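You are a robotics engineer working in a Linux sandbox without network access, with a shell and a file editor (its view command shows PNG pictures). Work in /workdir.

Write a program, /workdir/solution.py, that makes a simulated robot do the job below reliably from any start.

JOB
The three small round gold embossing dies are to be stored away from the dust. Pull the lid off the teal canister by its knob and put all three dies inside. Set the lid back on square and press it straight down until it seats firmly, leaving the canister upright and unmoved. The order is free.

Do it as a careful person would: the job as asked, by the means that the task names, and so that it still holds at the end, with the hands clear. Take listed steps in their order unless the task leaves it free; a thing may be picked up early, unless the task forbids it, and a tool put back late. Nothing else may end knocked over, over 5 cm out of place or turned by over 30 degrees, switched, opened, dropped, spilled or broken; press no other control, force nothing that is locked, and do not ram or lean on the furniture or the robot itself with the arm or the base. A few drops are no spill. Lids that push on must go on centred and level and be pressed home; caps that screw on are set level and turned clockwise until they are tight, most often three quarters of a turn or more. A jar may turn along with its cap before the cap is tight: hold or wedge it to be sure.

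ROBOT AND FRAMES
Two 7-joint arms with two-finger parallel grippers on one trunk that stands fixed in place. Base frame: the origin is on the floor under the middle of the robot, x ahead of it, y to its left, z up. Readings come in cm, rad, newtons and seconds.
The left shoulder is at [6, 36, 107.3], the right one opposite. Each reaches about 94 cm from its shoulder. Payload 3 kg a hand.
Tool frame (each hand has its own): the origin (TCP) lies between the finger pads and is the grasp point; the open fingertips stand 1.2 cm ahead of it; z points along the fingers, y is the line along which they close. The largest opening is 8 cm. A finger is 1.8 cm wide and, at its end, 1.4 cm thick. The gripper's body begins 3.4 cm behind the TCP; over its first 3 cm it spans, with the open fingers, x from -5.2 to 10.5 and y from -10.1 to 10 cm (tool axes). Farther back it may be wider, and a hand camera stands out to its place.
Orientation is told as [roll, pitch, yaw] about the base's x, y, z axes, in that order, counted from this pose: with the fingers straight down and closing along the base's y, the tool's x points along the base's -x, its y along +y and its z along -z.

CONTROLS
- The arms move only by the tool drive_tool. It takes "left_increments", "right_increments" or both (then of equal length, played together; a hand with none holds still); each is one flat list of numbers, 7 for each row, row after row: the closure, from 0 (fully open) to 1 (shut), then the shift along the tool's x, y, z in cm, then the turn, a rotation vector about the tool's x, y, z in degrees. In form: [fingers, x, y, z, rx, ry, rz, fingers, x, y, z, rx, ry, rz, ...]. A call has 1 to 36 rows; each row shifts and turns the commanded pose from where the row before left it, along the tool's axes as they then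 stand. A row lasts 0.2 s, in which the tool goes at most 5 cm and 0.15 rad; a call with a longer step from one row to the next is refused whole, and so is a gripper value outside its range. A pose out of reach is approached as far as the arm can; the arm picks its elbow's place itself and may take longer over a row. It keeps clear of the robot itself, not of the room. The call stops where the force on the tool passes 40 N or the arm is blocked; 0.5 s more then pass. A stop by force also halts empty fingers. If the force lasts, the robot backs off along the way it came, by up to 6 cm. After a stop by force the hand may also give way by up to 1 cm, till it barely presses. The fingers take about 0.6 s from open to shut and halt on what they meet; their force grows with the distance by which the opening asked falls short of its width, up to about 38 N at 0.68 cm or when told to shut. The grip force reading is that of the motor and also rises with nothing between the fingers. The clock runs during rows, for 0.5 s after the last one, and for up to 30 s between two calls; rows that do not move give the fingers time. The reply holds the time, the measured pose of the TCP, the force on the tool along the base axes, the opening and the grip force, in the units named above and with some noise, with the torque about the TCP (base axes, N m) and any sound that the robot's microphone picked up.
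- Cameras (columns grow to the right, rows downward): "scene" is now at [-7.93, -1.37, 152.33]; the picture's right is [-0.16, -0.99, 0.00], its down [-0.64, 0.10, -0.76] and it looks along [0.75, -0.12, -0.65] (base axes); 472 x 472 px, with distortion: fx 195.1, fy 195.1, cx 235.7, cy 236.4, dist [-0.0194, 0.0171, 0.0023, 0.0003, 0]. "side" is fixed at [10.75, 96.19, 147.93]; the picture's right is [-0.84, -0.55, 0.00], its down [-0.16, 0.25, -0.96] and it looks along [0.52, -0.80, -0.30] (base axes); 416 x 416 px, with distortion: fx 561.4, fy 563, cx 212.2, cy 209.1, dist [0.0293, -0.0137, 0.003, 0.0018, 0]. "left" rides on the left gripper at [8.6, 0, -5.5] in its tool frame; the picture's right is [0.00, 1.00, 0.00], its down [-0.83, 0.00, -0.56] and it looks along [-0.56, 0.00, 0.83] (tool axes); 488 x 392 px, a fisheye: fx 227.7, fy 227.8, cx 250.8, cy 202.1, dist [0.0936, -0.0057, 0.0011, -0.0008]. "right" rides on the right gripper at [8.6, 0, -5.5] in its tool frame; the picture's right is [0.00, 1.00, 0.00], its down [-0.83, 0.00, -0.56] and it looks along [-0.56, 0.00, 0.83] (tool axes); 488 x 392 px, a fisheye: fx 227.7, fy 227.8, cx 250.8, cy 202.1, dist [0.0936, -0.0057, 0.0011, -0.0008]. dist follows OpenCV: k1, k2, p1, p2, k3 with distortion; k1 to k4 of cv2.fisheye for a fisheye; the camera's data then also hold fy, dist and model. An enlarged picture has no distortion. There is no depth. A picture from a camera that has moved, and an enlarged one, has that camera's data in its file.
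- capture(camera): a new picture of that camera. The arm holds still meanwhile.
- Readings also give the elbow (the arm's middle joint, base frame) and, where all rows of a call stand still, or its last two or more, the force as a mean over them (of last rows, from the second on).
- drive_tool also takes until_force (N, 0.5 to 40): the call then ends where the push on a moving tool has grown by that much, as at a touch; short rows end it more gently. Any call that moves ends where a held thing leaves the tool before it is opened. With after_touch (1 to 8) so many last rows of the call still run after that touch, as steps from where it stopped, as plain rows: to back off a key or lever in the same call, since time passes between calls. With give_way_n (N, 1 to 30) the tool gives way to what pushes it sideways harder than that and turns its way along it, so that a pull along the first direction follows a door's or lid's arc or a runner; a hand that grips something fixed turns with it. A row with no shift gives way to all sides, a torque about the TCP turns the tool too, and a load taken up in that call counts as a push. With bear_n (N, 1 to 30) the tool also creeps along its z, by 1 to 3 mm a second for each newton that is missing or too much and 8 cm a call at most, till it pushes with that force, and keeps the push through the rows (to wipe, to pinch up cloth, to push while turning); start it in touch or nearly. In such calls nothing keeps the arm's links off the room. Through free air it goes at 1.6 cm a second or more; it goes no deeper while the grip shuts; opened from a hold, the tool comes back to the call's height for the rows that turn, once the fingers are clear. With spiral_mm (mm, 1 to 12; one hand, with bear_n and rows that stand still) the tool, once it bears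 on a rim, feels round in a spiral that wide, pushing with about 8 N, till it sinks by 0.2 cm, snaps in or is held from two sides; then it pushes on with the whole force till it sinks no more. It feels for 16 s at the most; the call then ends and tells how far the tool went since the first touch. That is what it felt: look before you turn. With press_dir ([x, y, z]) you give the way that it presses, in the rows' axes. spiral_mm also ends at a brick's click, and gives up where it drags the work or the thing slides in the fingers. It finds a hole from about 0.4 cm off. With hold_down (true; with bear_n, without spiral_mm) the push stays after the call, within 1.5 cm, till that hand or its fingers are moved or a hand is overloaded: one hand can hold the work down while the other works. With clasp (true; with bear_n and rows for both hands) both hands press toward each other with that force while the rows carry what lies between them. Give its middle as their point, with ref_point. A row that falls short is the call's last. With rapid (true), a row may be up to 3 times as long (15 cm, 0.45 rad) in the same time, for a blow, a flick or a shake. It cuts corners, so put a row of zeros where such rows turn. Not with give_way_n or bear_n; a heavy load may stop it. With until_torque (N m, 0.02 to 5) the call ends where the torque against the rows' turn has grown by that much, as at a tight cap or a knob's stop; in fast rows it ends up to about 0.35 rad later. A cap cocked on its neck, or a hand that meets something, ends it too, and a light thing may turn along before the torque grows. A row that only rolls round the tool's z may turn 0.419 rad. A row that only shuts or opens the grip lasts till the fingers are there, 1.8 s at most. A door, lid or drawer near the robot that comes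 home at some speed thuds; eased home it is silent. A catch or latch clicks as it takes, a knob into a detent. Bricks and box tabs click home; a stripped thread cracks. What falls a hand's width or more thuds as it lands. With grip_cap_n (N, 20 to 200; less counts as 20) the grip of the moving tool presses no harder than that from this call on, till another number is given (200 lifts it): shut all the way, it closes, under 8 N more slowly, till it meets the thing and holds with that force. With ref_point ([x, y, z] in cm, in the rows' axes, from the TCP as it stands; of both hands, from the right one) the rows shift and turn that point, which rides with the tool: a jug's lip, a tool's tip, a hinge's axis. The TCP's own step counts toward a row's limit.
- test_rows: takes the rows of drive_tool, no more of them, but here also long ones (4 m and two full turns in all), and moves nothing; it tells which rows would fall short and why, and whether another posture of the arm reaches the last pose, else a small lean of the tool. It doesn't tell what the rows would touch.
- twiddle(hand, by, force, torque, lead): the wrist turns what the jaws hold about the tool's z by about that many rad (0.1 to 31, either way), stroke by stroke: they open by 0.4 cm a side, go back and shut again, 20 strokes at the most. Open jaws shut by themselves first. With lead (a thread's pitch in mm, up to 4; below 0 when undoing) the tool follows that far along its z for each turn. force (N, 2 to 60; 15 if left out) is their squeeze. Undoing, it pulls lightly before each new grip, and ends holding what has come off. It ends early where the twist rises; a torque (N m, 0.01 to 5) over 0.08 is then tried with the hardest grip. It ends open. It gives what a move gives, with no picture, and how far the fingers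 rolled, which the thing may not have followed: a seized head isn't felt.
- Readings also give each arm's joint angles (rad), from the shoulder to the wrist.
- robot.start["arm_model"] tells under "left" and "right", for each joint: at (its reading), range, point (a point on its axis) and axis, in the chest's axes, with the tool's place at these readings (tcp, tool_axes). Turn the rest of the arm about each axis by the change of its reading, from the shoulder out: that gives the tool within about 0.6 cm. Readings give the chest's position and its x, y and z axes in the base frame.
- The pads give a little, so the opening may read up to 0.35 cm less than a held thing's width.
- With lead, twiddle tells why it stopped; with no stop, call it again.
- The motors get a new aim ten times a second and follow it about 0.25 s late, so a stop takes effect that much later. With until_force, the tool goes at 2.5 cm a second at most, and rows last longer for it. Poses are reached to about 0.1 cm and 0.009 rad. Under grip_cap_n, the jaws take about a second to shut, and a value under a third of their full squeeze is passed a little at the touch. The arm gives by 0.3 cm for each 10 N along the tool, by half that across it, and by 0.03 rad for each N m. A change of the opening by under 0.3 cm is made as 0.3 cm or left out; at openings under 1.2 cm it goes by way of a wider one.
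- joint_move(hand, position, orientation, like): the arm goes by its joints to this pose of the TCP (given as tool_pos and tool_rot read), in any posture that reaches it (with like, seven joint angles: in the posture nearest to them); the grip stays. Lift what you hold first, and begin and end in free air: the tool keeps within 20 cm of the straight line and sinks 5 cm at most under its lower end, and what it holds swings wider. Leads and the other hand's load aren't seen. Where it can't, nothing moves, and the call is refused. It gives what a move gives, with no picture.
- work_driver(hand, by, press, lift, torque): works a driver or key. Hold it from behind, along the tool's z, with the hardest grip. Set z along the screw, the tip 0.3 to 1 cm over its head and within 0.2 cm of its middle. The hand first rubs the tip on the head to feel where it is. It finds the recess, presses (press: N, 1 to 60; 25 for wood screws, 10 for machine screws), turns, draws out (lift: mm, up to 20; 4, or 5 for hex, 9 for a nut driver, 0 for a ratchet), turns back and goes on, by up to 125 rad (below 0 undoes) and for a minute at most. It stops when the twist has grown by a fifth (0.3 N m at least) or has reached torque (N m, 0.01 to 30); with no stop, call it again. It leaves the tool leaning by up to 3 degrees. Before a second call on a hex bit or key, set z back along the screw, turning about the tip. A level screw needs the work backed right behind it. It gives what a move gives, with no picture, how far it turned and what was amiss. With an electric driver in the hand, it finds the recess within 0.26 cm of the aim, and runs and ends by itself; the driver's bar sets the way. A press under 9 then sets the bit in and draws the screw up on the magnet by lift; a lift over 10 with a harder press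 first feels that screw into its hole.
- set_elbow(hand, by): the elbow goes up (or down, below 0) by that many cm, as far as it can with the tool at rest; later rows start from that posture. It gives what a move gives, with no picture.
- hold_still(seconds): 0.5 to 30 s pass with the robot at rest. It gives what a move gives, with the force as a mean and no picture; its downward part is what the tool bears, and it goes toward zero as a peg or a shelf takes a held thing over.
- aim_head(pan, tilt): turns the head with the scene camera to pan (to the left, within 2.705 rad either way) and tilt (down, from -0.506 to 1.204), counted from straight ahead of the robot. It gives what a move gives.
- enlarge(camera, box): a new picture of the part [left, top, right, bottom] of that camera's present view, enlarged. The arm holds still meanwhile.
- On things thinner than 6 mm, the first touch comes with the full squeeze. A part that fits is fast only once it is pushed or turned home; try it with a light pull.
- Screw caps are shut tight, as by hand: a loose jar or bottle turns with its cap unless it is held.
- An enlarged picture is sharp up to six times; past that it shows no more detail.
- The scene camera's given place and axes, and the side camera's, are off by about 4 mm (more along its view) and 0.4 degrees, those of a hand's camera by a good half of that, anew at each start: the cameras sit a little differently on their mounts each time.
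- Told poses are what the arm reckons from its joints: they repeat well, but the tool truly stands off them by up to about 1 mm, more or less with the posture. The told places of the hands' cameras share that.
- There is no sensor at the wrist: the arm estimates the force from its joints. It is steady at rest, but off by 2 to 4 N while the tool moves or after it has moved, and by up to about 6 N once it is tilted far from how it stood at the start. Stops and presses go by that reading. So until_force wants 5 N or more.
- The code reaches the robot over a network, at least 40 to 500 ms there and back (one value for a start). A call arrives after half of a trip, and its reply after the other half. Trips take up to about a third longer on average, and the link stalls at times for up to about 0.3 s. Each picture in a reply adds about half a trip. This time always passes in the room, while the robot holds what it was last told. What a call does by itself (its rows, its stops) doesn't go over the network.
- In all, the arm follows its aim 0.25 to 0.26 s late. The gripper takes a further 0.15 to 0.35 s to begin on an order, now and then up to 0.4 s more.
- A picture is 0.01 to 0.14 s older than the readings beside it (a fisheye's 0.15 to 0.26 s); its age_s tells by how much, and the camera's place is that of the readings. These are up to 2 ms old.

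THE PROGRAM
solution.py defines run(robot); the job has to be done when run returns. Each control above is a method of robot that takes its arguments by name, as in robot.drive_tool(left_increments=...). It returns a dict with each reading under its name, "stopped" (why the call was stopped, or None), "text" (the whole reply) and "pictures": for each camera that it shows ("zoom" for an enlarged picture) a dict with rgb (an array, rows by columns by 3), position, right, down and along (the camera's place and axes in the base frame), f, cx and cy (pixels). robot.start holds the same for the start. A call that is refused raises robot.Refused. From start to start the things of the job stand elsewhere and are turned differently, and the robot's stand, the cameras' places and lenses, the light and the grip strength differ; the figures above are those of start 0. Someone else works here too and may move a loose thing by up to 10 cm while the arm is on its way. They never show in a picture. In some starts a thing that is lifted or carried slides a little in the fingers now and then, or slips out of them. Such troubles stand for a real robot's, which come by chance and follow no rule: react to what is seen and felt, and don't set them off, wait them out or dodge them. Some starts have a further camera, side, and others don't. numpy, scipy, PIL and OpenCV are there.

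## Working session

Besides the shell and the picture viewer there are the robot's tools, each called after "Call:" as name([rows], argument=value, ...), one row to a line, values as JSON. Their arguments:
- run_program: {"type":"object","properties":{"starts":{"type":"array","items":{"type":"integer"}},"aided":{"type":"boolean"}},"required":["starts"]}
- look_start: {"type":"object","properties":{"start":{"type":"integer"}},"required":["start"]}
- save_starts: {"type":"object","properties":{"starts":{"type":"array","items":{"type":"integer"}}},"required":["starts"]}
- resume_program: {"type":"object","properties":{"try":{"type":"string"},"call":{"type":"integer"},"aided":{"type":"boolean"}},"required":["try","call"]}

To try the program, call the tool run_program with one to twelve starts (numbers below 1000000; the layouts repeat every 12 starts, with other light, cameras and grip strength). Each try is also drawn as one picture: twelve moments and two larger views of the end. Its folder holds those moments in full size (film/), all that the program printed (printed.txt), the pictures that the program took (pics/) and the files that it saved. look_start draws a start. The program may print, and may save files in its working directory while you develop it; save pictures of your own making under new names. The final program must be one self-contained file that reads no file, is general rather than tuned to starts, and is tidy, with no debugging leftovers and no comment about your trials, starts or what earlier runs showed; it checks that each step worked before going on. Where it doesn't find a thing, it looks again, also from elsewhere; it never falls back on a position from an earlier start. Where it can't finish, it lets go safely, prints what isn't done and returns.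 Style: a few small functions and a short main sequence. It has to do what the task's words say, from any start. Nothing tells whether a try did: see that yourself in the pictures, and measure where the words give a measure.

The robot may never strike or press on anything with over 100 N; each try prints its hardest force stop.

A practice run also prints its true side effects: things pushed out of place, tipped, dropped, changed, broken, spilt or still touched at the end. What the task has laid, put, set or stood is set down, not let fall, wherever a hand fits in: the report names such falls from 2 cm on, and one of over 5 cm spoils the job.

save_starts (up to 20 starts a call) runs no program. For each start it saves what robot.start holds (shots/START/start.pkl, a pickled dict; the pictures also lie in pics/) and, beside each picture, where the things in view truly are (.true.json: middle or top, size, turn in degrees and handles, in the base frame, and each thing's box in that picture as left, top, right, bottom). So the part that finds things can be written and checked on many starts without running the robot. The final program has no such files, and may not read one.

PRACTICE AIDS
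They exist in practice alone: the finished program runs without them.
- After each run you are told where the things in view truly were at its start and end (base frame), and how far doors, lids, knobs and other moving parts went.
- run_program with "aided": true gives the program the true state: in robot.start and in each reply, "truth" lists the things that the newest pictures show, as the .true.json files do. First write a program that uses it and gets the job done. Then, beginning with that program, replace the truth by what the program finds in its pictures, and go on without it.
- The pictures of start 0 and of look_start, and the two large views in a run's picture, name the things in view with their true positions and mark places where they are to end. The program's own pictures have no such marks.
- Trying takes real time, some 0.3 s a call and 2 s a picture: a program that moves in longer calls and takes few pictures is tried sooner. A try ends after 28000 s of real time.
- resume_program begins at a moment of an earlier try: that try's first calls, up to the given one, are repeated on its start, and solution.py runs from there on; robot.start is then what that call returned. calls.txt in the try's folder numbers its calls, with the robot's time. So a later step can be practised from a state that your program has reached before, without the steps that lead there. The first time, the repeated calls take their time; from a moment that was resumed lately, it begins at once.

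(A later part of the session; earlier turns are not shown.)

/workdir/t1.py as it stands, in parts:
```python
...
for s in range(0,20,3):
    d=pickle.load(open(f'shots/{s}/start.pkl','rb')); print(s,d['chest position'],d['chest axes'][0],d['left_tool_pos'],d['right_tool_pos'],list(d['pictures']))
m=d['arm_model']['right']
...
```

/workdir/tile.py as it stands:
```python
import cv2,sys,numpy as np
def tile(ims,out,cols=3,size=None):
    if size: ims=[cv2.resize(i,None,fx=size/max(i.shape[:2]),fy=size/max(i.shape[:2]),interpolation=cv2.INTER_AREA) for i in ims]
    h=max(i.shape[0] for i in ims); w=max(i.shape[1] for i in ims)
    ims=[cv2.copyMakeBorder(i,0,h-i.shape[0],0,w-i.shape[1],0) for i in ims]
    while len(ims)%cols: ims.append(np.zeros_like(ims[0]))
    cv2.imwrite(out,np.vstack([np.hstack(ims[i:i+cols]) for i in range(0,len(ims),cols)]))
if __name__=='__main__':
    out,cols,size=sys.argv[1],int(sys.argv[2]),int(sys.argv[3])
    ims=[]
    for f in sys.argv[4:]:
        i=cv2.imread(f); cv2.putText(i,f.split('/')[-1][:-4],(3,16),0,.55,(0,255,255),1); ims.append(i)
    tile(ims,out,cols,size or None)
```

View /workdir/v/a.png

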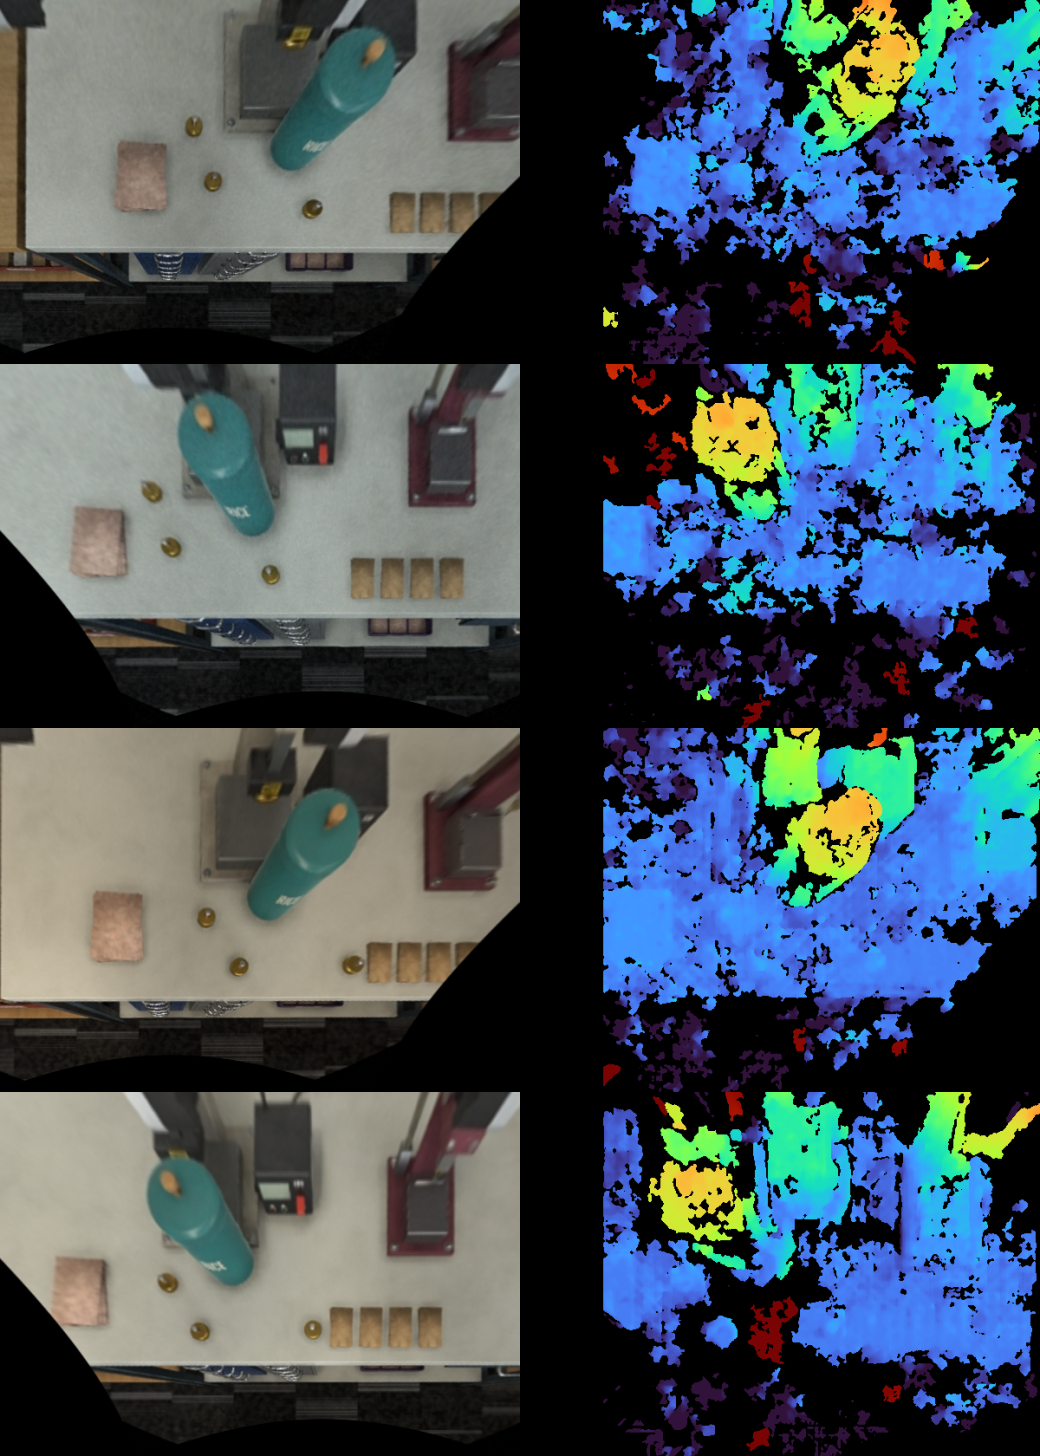

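```bash
cd /workdir && cat > t3.py <<'EOF'
import pickle,numpy as np,cv2,sys
from tile import tile
def balanced(rgb):
    img=cv2.GaussianBlur(rgb.astype(np.float32),(0,0),.7)
    light=img.sum(2); lo,hi=np.percentile(light,[65,95])
    return img/np.median(img[(light>=lo)&(light<=hi)],0)
def masks(rgb):
    r,g,b=np.moveaxis(balanced(rgb),2,0)
    t=np.minimum(g,b)-r-.3*abs(g-b)
    peak=cv2.dilate(t,np.ones((7,7)))
    teal=(t>.45*peak)&(peak>.1)
    gold=(g-1.5*b>.0)&(r>g*.95)&(g>.6*r)&(r>.12)
    return teal,gold
ims=[]
for s in map(int,sys.argv[2:]):
    D=pickle.load(open(f'runs/004_start{s}/data.pkl','rb'))
    for k in sys.argv[1].split(','):
        rgb=D[k]['rgb']; t,g=masks(rgb); o=rgb[...,::-1].copy()
        for m,c in ((t,(0,0,255)),(g,(255,0,255))):
            m=m.astype(np.uint8); o[(m>0)&(cv2.erode(m,np.ones((3,3)))==0)]=c
        ims.append(o)
tile(ims,'v/a.png',3)
EOF
python3 t3.py l0,c0,c1 24 27 30
```

```text
(no output)
```

View /workdir/v/a.png

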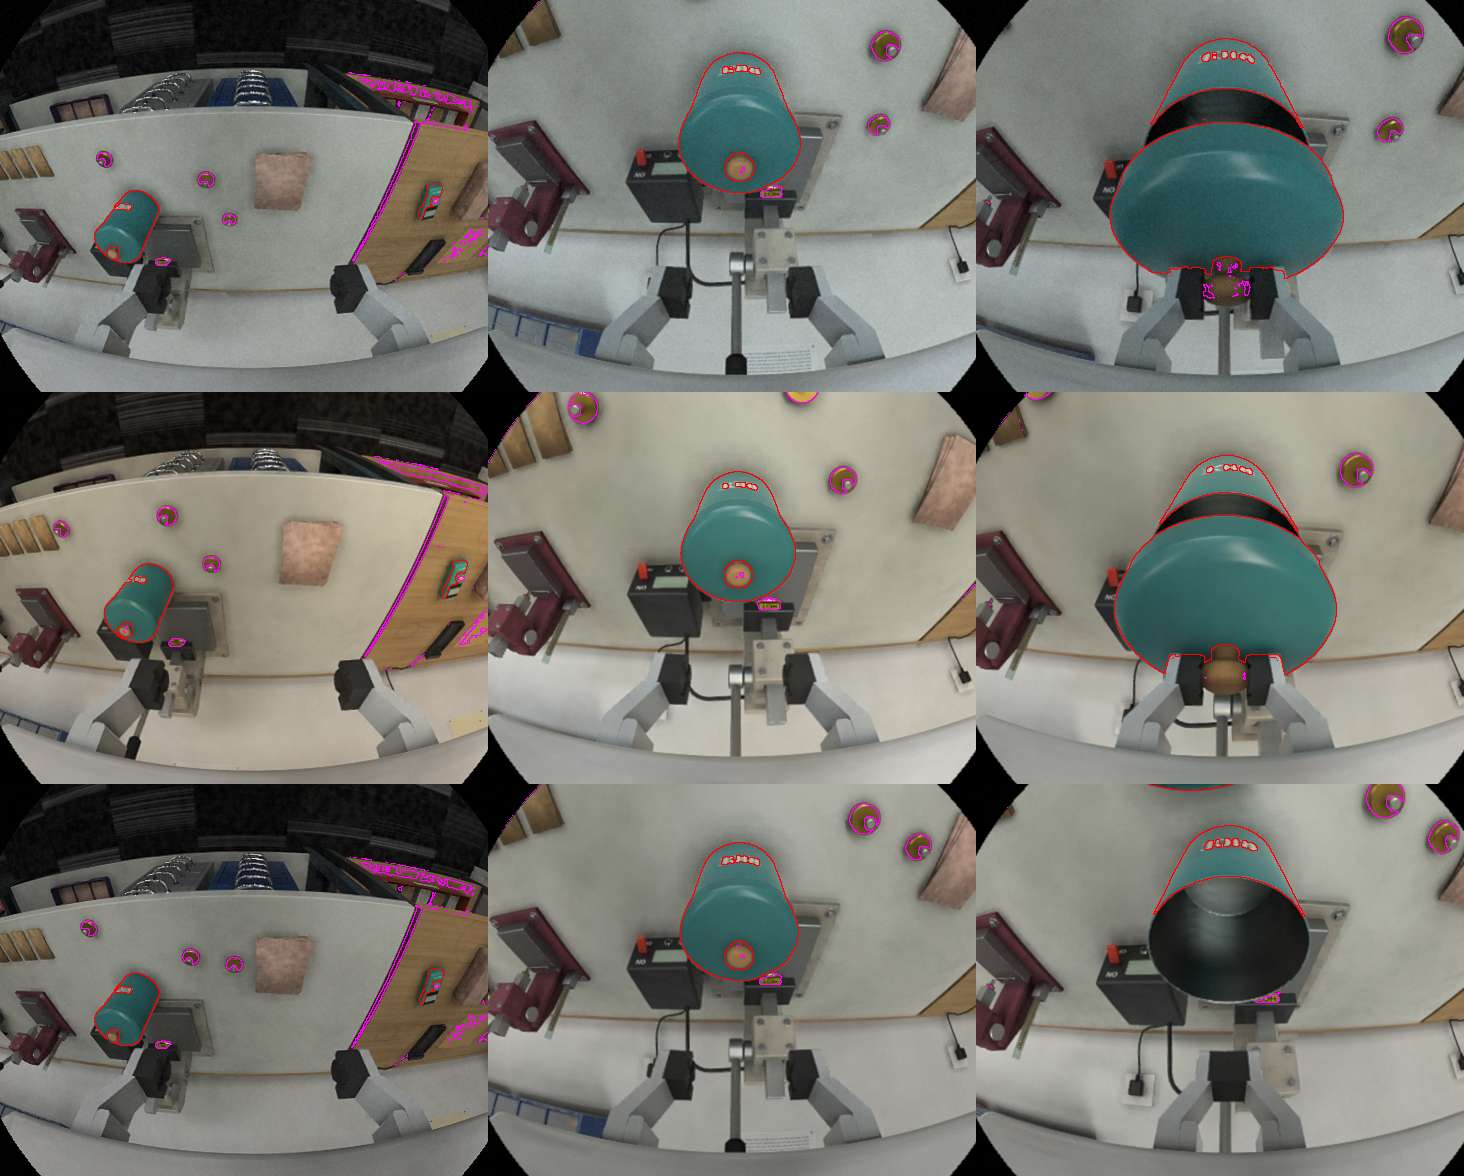

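```bash
cd /workdir && cat > see.py <<'EOF'
from collections import namedtuple

import cv2
import numpy as np
from scipy.optimize import least_squares
from scipy.spatial.transform import Rotation

UP = np.array([0.0, 0.0, 1.0])

Shape = namedtuple("Shape", "colour body gap")
Thing = namedtuple("Thing", "shape place axis")

CANISTER = Shape("teal", [(5.3, -13.5), (5.3, 0.0)], [(5.3, 0.0)])
LID = Shape("teal", [(5.6, -1.4), (5.6, 0.0), (5.2, 0.4)], [(1.05, 2.3), (1.05, 2.7)])
DIE = Shape("gold", [(2.0, 0.0), (2.0, 1.25)], [(0.6, 1.25), (0.6, 2.6)])


def unit(v):
    return v / np.linalg.norm(v, axis=-1, keepdims=True)


def tipped(axis):
    """The shortest rotation that takes UP to the axis."""
    x, y, z = axis
    k = 1 / (1 + max(z, -0.999))
    return np.array([[1 - k * x * x, -k * x * y, x], [-k * x * y, 1 - k * y * y, y], [-x, -y, z]])


def rings(thing, profile, count=40):
    """Points on the circles (radius, height) of a profile, in the base frame."""
    turn = np.linspace(0, 2 * np.pi, count, endpoint=False)
    local = np.vstack([np.c_[r * np.cos(turn), r * np.sin(turn), np.full(count, h)] for r, h in profile])
    return thing.place + local @ tipped(thing.axis).T


class View:
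    """A hand camera's picture with its colour masks."""

    def __init__(self, picture):
        self.eye = np.array(picture["position"], float)
        self.axes = np.array([picture[k] for k in ("right", "down", "along")], float)
        self.focal = np.array([picture["f"], picture["fy"]])
        self.centre = np.array([picture["cx"], picture["cy"]])
        self.angle = np.linspace(0, 1.6, 400)
        self.radius = self.angle * np.polyval([*picture["dist"][3::-1], 1], self.angle ** 2)
        image = cv2.GaussianBlur(picture["rgb"].astype(np.float32), (0, 0), 0.7)
        light = image.sum(axis=2)
        low, high = np.percentile(light, [65, 95])
        self.image = image / np.median(image[(light >= low) & (light <= high)], axis=0)
        r, g, b = np.moveaxis(self.image, 2, 0)
        teal = np.minimum(g, b) - r - 0.3 * abs(g - b)
        peak = cv2.dilate(teal, np.ones((7, 7)))
        self.masks = {"teal": (teal > 0.5 * peak) & (peak > 0.1),
                      "gold": (g > 1.5 * b) & (r > 0.95 * g) & (g > 0.6 * r) & (r > 0.12)}

    def pixels(self, points):
        local = (points - self.eye) @ self.axes.T
        across = np.linalg.norm(local[..., :2], axis=-1, keepdims=True) + 1e-9
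        radius = np.interp(np.arctan2(across, local[..., 2:]), self.angle, self.radius)
        return self.centre + self.focal * local[..., :2] * radius / across

    def rays(self, pixels):
        flat = (pixels - self.centre) / self.focal
        radius = np.linalg.norm(flat, axis=-1, keepdims=True) + 1e-9
        angle = np.interp(radius, self.radius, self.angle)
        return np.concatenate([flat / radius * np.sin(angle), np.cos(angle)], axis=-1) @ self.axes

    def edge_rays(self, colour):
        mask = self.masks[colour]
        across = np.argwhere(mask[:, 1:] != mask[:, :-1]) + [0, 0.5]
        down = np.argwhere(mask[1:] != mask[:-1]) + [0.5, 0]
        return self.rays(np.vstack([across, down])[:, ::-1])

    def beyond(self, points, rays):
        """How many pixels each ray passes outside the convex outline of the points."""
        lines = unit(points - self.eye)
        local = lines @ tipped(unit(-lines.mean(axis=0)))
        corners = lines[cv2.convexHull(np.float32(local[:, :2] / local[:, 2:]), returnPoints=False)[:, 0]]
        normals = unit(np.cross(np.roll(corners, 1, axis=0), corners))
        return (rays @ normals.T).max(axis=1) * self.focal[0]

    def outside(self, things, rays):
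        """How many pixels each ray passes outside the coloured parts of the things."""
        return np.min([np.maximum(self.beyond(rings(t, t.shape.body), rays), -self.beyond(rings(t, t.shape.gap), rays))
                       for t in things], axis=0)


def nudged(things, steps):
    return [Thing(t.shape, t.place + s[:3], unit(t.axis + tipped(t.axis)[:, :2] @ s[3:] / 10))
            for t, s in zip(things, steps.reshape(-1, 5))]


def fit(views, things, stiffness=0.3, widths=(12, 4, 1.2)):
    """Move the things till their outlines lie on the colour edges in the views."""
    edges = [view.edge_rays(things[0].shape.colour) for view in views]
    steps = np.zeros(5 * len(things))
    for width in widths:
        near = [e[abs(v.outside(nudged(things, steps), e)) < 3 * width] for v, e in zip(views, edges)]
        near = [e[::1 + len(e) // 400] for e in near]

        def errors(s):
            gaps = np.concatenate([v.outside(nudged(things, s), e) for v, e in zip(views, near)]) / width
            return np.r_[np.sign(gaps) * np.sqrt(np.log1p(gaps ** 2)), (s.reshape(-1, 5) * stiffness).ravel()]

        steps = least_squares(errors, steps, ftol=1e-3, max_nfev=25).x
    return nudged(things, steps)
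EOF
cat > t4.py <<'EOF'
import pickle,time
from see import *
from tile import tile
np.set_printoptions(precision=2,suppress=True,linewidth=200)
AX=np.array([-np.sin(np.radians(7)),0,np.cos(np.radians(7))])
def truth(c):
    T={t['name']:t for t in c['truth']}
    can=Thing(CANISTER,np.array(T['canister']['centre'])+6.75*AX,AX)
    lid=Thing(LID,np.array(T['lid']['centre'])-.8*AX,AX) if 'lid' in T and T['lid']['centre'][2]>100 else None
    return [can]+([lid] if lid else [])
def draw(c,v,things,k=2):
    o=cv2.resize(c['rgb'][...,::-1],None,fx=k,fy=k,interpolation=cv2.INTER_CUBIC)
    for t in things:
        for prof,col in ((t.shape.body,(0,0,255)),(t.shape.gap,(0,255,255))):
            for p in v.pixels(rings(t,prof,120)): cv2.circle(o,tuple(int(round(x)) for x in (p+.5)*k-.5),0,col,1)
    return o
if __name__=='__main__':
  ims=[]
  for s in range(24,36):
    D=pickle.load(open(f'runs/004_start{s}/data.pkl','rb'))
    for k in ('c0','c1'):
        c=D[k]; v=View(c); tr=truth(c); t=time.time()
        f=fit([v],tr)
        e=v.outside(f,v.edge_rays('teal'))
        print(s,k,*[f"{a.place-b.place} {np.degrees(a.axis-b.axis)[:2]}" for a,b in zip(f,tr)],f"{time.time()-t:.1f}s rms {np.std(e[abs(e)<3]):.2f}")
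        if s==27: ims.append(draw(c,v,f,3)[100:900,350:1150])
  tile(ims,'v/a.png',2)
EOF
python3 t4.py
```

```text
24 c0 [-1.4   0.51 -1.75] [-7.28  2.87] [-0.22 -0.08 -0.01] [-1.06 -0.6 ] 0.2s rms 1.10
24 c1 [-0.23 -0.06  0.48] [-3.62  2.85] [-0.19 -0.01  0.28] [-0.79  0.04] 0.1s rms 0.79
25 c0 [ 5.01 -1.64 -2.19] [15.   -3.99] [ 0.21  0.05 -0.27] [-0.47  1.33] 0.1s rms 1.03
25 c1 [ 0.13 -0.07  0.07] [-0.04  0.07] 0.0s rms 0.47
26 c0 [-0.18  0.38 -2.69] [-6.17  1.59] [ 0.61  0.19 -0.5 ] [-1.15  1.81] 0.1s rms 1.04
26 c1 [ 0.92 -0.01 -5.26] [-3.   -0.01] [ 0.5   0.03 -0.29] [-3.46  0.28] 0.2s rms 0.90
27 c0 [ 0.92 -0.12 -6.5 ] [-7.67  4.97] [ 0.08 -0.19 -0.27] [-0.61 -0.89] 0.1s rms 1.08
27 c1 [ 0.04 -0.17 -0.25] [0.32 0.35] [ 0.13  0.01 -0.38] [-0.41  3.69] 0.2s rms 0.75
28 c0 [-0.89  0.52 -1.78] [-7.09  2.94] [ 0.28  0.02 -0.21] [-0.6   1.43] 0.2s rms 1.01
28 c1 [-0.07 -0.07  0.74] [-2.93  1.96] [ 0.32 -0.11 -0.18] [-0.99  3.13] 0.1s rms 0.97
29 c0 [-1.12  0.43 -1.72] [-6.86  2.  ] [-0.07 -0.08 -0.1 ] [-1.23 -1.62] 0.2s rms 1.00
29 c1 [-0.14 -0.07  0.17] [-2.55  2.36] [-0.1  -0.06  0.12] [-2.09 -0.7 ] 0.2s rms 0.91
30 c0 [ 2.26  4.27 -4.96] [-3.71 25.39] [ 0.2   0.08 -0.11] [-1.   -0.67] 0.2s rms 1.12
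30 c1 [0.19 0.01 0.32] [-3.7   2.49] 0.0s rms 0.93
31 c0 [ 5.29 -3.14 -3.18] [ 18.71 -10.68] [-0.06 -0.23 -0.27] [-0.79 -1.16] 0.2s rms 1.02
31 c1 [-0.22 -0.15  0.18] [0.22 0.14] [-0.13 -0.14 -0.02] [-3.77 -0.03] 0.2s rms 0.63
32 c0 [-0.62  0.6  -0.38] [-6.25  6.67] [-0.03 -0.15 -0.68] [-0.69  1.93] 0.1s rms 1.06
32 c1 [-0.11 -0.28 -0.03] [-3.22  2.89] [ 0.02 -0.17 -0.37] [-1.6   0.04] 0.2s rms 0.86
33 c0 [-1.79  0.95  0.6 ] [-13.03   7.68] [ 0.05 -0.11 -0.03] [-0.94 -0.66] 0.2s rms 1.07
33 c1 [ 0.01 -0.03  0.54] [-4.41  3.45] [0.11 0.03 0.15] [0.41 1.9 ] 0.2s rms 0.81
34 c0 [ 0.92  2.19 -1.78] [-1.39 14.93] [ 0.12 -0.46 -0.55] [-0.61 -1.31] 0.2s rms 1.04
34 c1 [ 0.1  -0.34 -0.22] [-1.87  2.19] [ 0.11 -0.32 -0.46] [-1.36 -1.56] 0.1s rms 0.94
35 c0 [ 0.46  1.97 -0.49] [-6.53 12.91] [ 0.37 -0.1  -0.2 ] [-1.26 -1.12] 0.1s rms 1.15
35 c1 [ 0.25 -0.17  0.08] [-3.94  2.8 ] [ 0.38 -0.16 -0.17] [-1.27 -0.19] 0.1s rms 0.77
```

View /workdir/v/a.png

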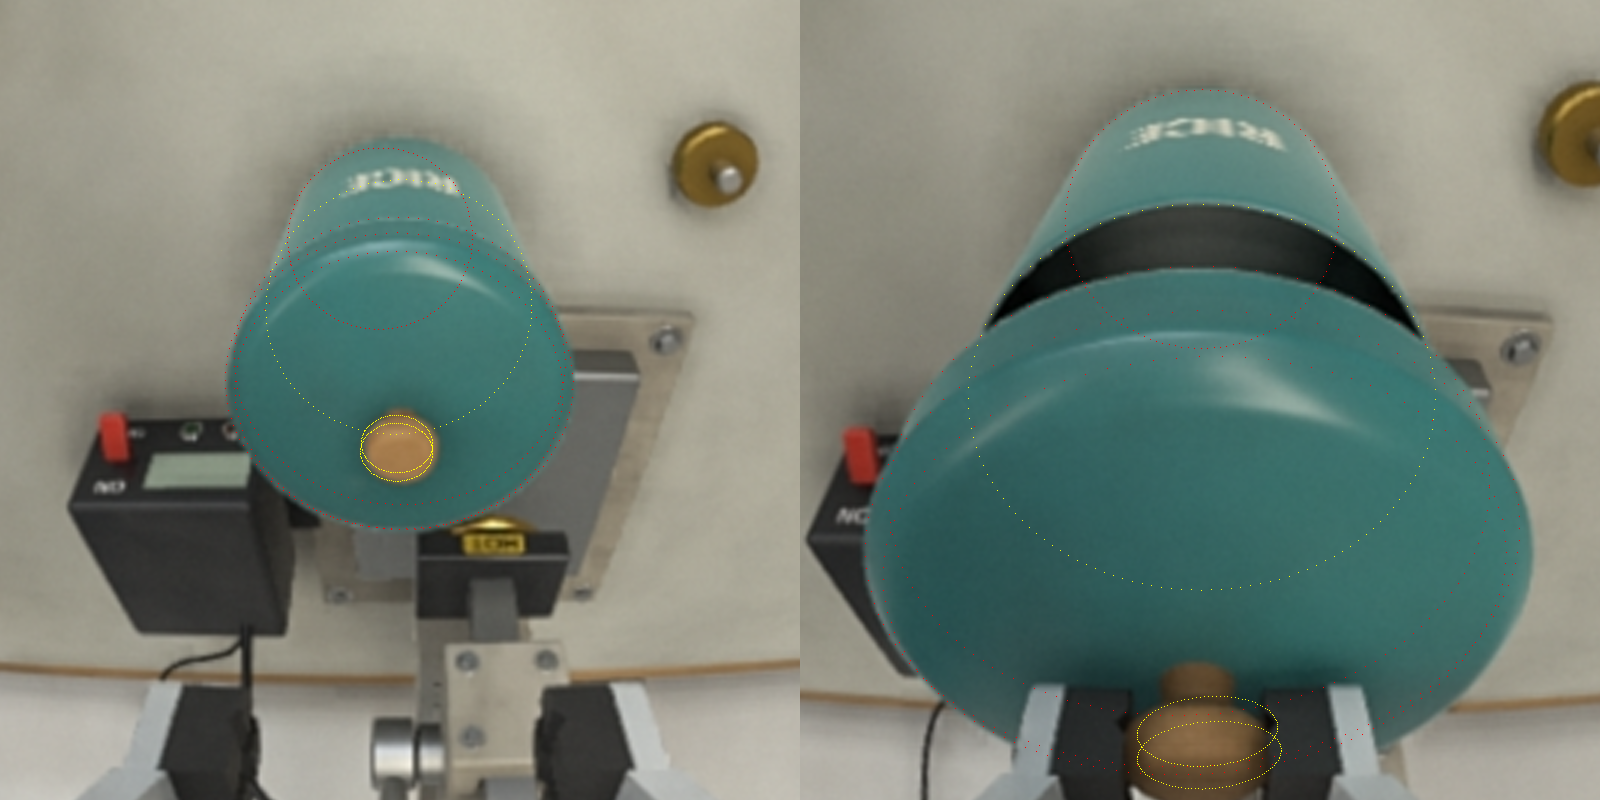

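```bash
cd /workdir && python3 - <<'EOF'
s=open('see.py').read()
old=s[s.index('        self.masks = {"teal"'):s.index('    def pixels')]
new='''        teal = (teal > 0.45 * peak) & (peak > 0.1)
        enclosed = cv2.morphologyEx(np.uint8(teal), cv2.MORPH_CLOSE, disc(9)) > 0
        lettering = enclosed & (g > 0.5) & (r < 1.15 * b)
        self.masks = {"teal": teal | lettering,
                      "gold": (g > 1.5 * b) & (r > 0.95 * g) & (g > 0.6 * r) & (r > 0.12)}

'''
s=s.replace(old,new)
s=s.replace('def tipped','''def disc(radius):
    return cv2.getStructuringElement(cv2.MORPH_ELLIPSE, (2 * radius + 1,) * 2)


def tipped''',1)
open('see.py','w').write(s)
EOF
python3 t4.py; cat > t5.py <<'EOF'
from t4 import *
ims=[]
for s,k in ((24,'c1'),(33,'c0'),(30,'c1'),(26,'c1')):
    D=pickle.load(open(f'runs/004_start{s}/data.pkl','rb')); c=D[k]; v=View(c); f=fit([v],truth(c))
    o=cv2.resize(c['rgb'][...,::-1],None,fx=3,fy=3,interpolation=cv2.INTER_CUBIC)
    e=v.edge_rays('teal'); d=v.outside(f,e)
    for p,x in zip(v.pixels(v.eye+e),d):
        col=(0,255,0) if abs(x)<.6 else (0,0,255) if 0<x<3 else (255,0,0) if -3<x<0 else (255,255,255)
        cv2.circle(o,tuple(int(round(x)) for x in (p+.5)*3-.5),1,col,-1)
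    ims.append(o[80:880,350:1150])
tile(ims,'v/a.png',2,640)
EOF
python3 t5.py
```

```text
24 c0 [-0.22 -0.03 -0.05] [0.33 0.03] [-0.14  0.04 -0.03] [-0.82  1.53] 0.1s rms 0.71
24 c1 [-0.17 -0.07  0.13] [ 0.68 -0.07] [-0.21  0.    0.3 ] [-0.82  0.2 ] 0.1s rms 0.65
25 c0 [ 0.15 -0.03 -0.65] [-0.71  0.06] [ 0.21  0.02 -0.26] [-0.7   1.35] 0.1s rms 0.74
25 c1 [ 0.19 -0.14 -0.07] [ 0.26 -0.3 ] 0.0s rms 0.50
26 c0 [ 0.63  0.06 -0.2 ] [ 0.73 -0.15] [ 0.6   0.17 -0.48] [-1.53  1.89] 0.1s rms 0.80
26 c1 [ 0.56 -0.04 -0.28] [0.57 0.03] [ 0.47  0.03 -0.28] [-4.07  0.31] 0.2s rms 0.62
27 c0 [-0.61  0.21 -0.65] [-3.26  1.86] [ 0.09 -0.07 -0.31] [-1.36  1.5 ] 0.1s rms 0.78
27 c1 [ 0.07 -0.18 -0.31] [0.7  0.13] [ 0.02 -0.01 -0.14] [-1.75  0.28] 0.1s rms 0.68
28 c0 [ 0.28 -0.11 -0.39] [-0.1  -0.15] [ 0.3  -0.01 -0.25] [-1.36  1.21] 0.1s rms 0.79
28 c1 [ 0.15 -0.15  0.06] [ 0.35 -0.18] [ 0.18 -0.1   0.08] [-1.48  0.12] 0.1s rms 0.54
29 c0 [-0.17  0.01 -0.07] [-0.51 -0.05] [-0.12  0.07 -0.09] [-2.02  1.27] 0.1s rms 0.79
29 c1 [-0.23 -0.07  0.28] [ 0.13 -0.1 ] [-0.13 -0.06  0.15] [-1.97 -0.52] 0.2s rms 0.65
30 c0 [0.21 0.16 0.1 ] [0.45 0.04] [ 0.3   0.2  -0.18] [-1.6   0.99] 0.1s rms 0.75
30 c1 [0.19 0.03 0.11] [ 0.45 -0.2 ] 0.0s rms 0.62
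31 c0 [ 0.1  -0.26 -0.33] [ 1.03 -0.26] [-0.08 -0.13 -0.23] [-0.99  1.46] 0.1s rms 0.75
31 c1 [-0.12 -0.18 -0.06] [ 0.75 -0.15] [-0.08 -0.13 -0.19] [-2.99  2.71] 0.2s rms 0.72
32 c0 [ 0.   -0.26 -0.07] [1.64 0.05] [-0.07 -0.15 -0.63] [-0.71  1.83] 0.1s rms 0.77
32 c1 [-0.09 -0.26 -0.25] [0.8  0.14] [ 0.09 -0.17 -0.54] [-0.8   2.69] 0.2s rms 0.70
33 c0 [ 0.06 -0.14  0.18] [ 0.65 -0.18] [ 0.05 -0.01 -0.01] [-0.9   1.24] 0.1s rms 0.76
33 c1 [ 0.05 -0.04  0.19] [ 0.4  -0.02] [0.03 0.03 0.3 ] [-0.92  0.23] 0.2s rms 0.58
34 c0 [ 0.03 -0.4  -0.85] [-0.02  0.07] [ 0.08 -0.36 -0.49] [-0.46  1.27] 0.1s rms 0.75
34 c1 [ 0.15 -0.33 -0.45] [0.61 0.05] [ 0.09 -0.32 -0.47] [-1.6  -1.36] 0.2s rms 0.70
35 c0 [ 0.38 -0.05  0.06] [ 0.52 -0.13] [ 0.41  0.02 -0.17] [-0.98  1.26] 0.1s rms 0.70
35 c1 [ 0.21 -0.14 -0.04] [ 0.39 -0.12] [ 0.61 -0.24 -0.51] [-1.45  3.52] 0.1s rms 0.67
```

View /workdir/v/a.png

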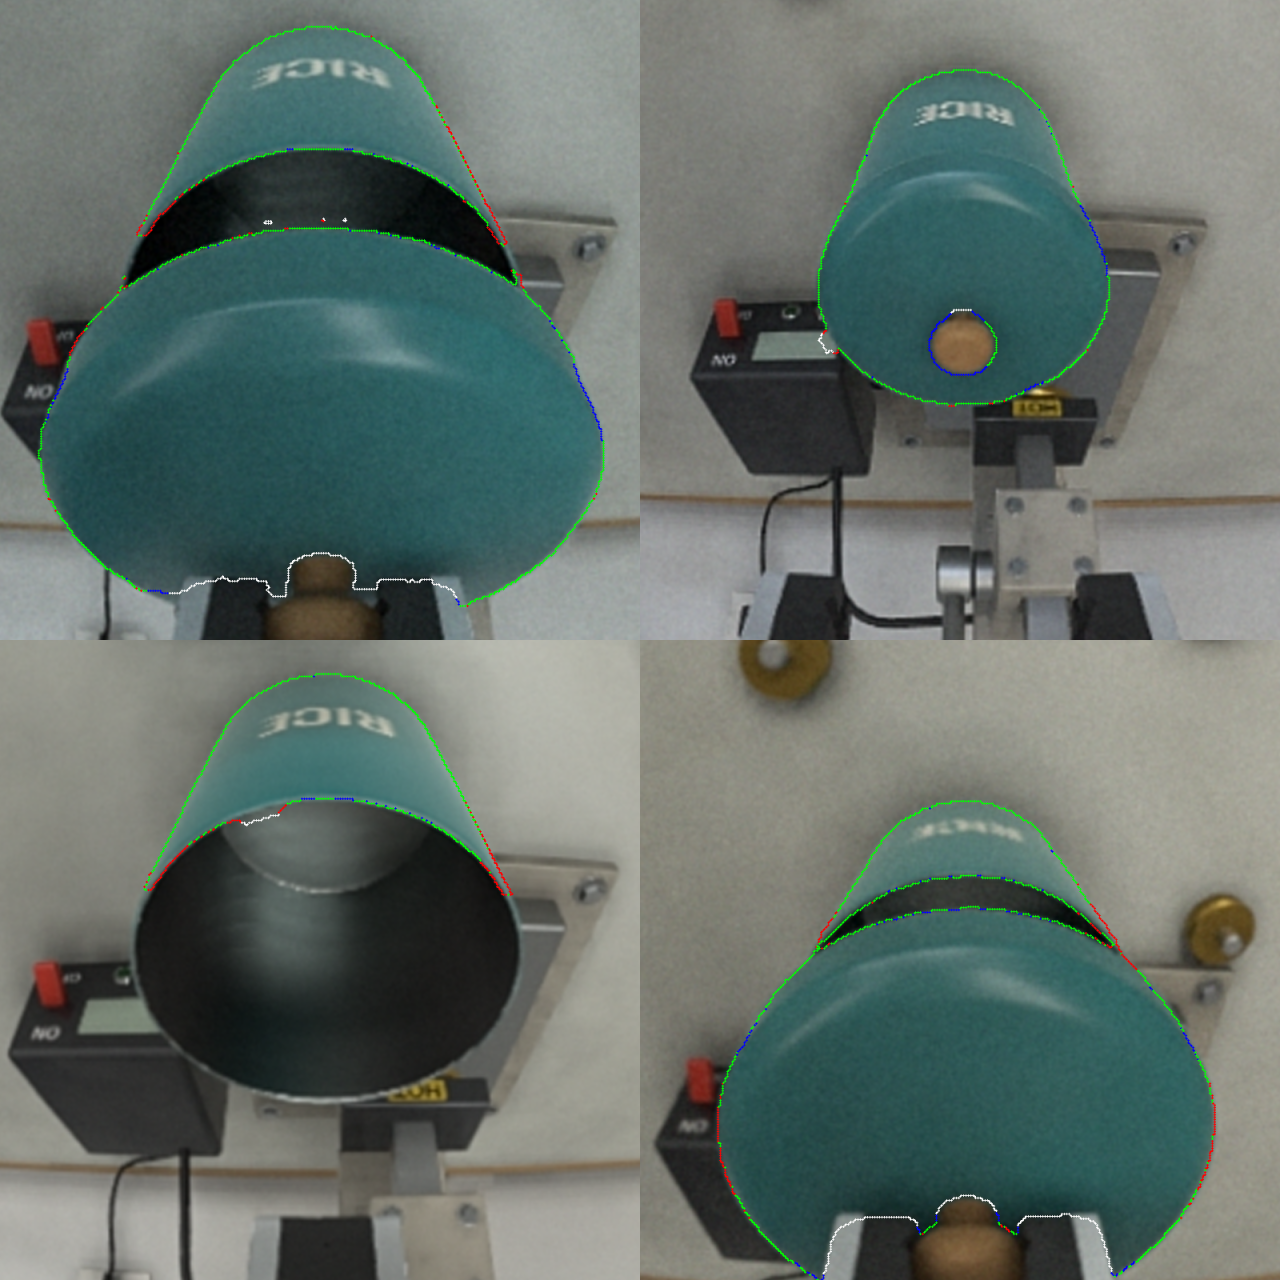

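```bash
cd /workdir && cat > t6.py <<'EOF'
from t4 import *
from scipy.sparse import lil_matrix
data=[]
for s in range(24,36):
    D=pickle.load(open(f'runs/004_start{s}/data.pkl','rb'))
    for k in ('c0','c1'):
        c=D[k]; v=View(c); tr=truth(c); f=fit([v],tr); e=v.edge_rays('teal'); e=e[abs(v.outside(f,e))<4][::3]
        data.append((v,tr,e,k))
p0=np.array([5.3,5.25,5.6,-1.4,-.1,5.2,.4,4.0,.6, 1.15,2.3,2.7,.7,3.0,.55,1.0])
def shapes(p):
    return [Shape('teal',[(5.3,-13.5),(p[0],0)],[(p[1],0)]),
            Shape('teal',[(p[2],p[3]),(p[2],p[4]),(p[5],p[6]),(p[7],p[8])],[(p[9],p[10]),(p[9],p[11]),(p[12],p[13])])]
N=len(p0)
def res(x):
    sh=shapes(x[:N]); out=[(x[:N]-p0)*2]
    for i,(v,tr,e,k) in enumerate(data):
        s=x[N+8*i:N+8*i+8]
        Q=Rotation.from_rotvec([s[3]/50,s[4]/50,0]).as_matrix()
        th=[Thing(sh[j],tr[0].place+Q@(t.place-tr[0].place)+s[:3]+(s[5:8] if j and k=='c1' else 0),Q@t.axis) for j,t in enumerate(tr)]
        g=v.outside(th,e)/1.
        out+=[np.sign(g)*np.sqrt(np.log1p(g*g)),s*[3,3,3,4,4,20,20,20]]
    return out
x0=np.r_[p0,np.zeros(8*len(data))]; o=res(x0)
S=lil_matrix((sum(map(len,o)),len(x0))); S[:,:N]=1; r=N
for i in range(len(data)):
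    n=len(o[1+2*i])+8; S[r:r+n,N+8*i:N+8*i+8]=1; r+=n
sol=least_squares(lambda x:np.concatenate(res(x)),x0,jac_sparsity=S,max_nfev=30)
print(sol.x[:N],sol.cost,.5*np.sum(np.concatenate(o)**2)); print(sol.x[N:].reshape(-1,8)[:10]);print(sol.x[N:].reshape(-1,8).mean(0))
EOF
time python3 t6.py
```

```text
[ 5.29  5.18  5.51 -1.36  0.23  5.15  0.6   4.    0.6   1.16  2.27  2.84  0.7   3.    0.55  1.  ] 520.2982707943195 4468.196142933005
[[-0.27 -0.01 -0.01 -0.2   0.09  0.    0.    0.  ]
 [-0.29 -0.03  0.14 -0.01  0.15 -0.    0.02  0.03]
 [ 0.15 -0.04 -0.27 -0.05 -0.18  0.    0.    0.  ]
 [ 0.1  -0.09 -0.16  0.06 -0.16  0.    0.    0.  ]
 [ 0.46  0.11 -0.37 -0.1  -0.22  0.    0.    0.  ]
 [ 0.42 -0.03 -0.27 -0.19 -0.07 -0.03  0.04 -0.01]
 [-0.01 -0.12 -0.26 -0.21 -0.11  0.    0.    0.  ]
 [-0.08 -0.17 -0.23 -0.13  0.05 -0.01  0.15  0.03]
 [ 0.18 -0.05 -0.2  -0.11 -0.21  0.    0.    0.  ]
 [ 0.07 -0.11 -0.02  0.   -0.05  0.02  0.01  0.02]]
[ 0.01 -0.09 -0.17 -0.05 -0.04  0.    0.02  0.  ]
real	0m11.381s
user	0m11.456s
sys	0m0.092s
```

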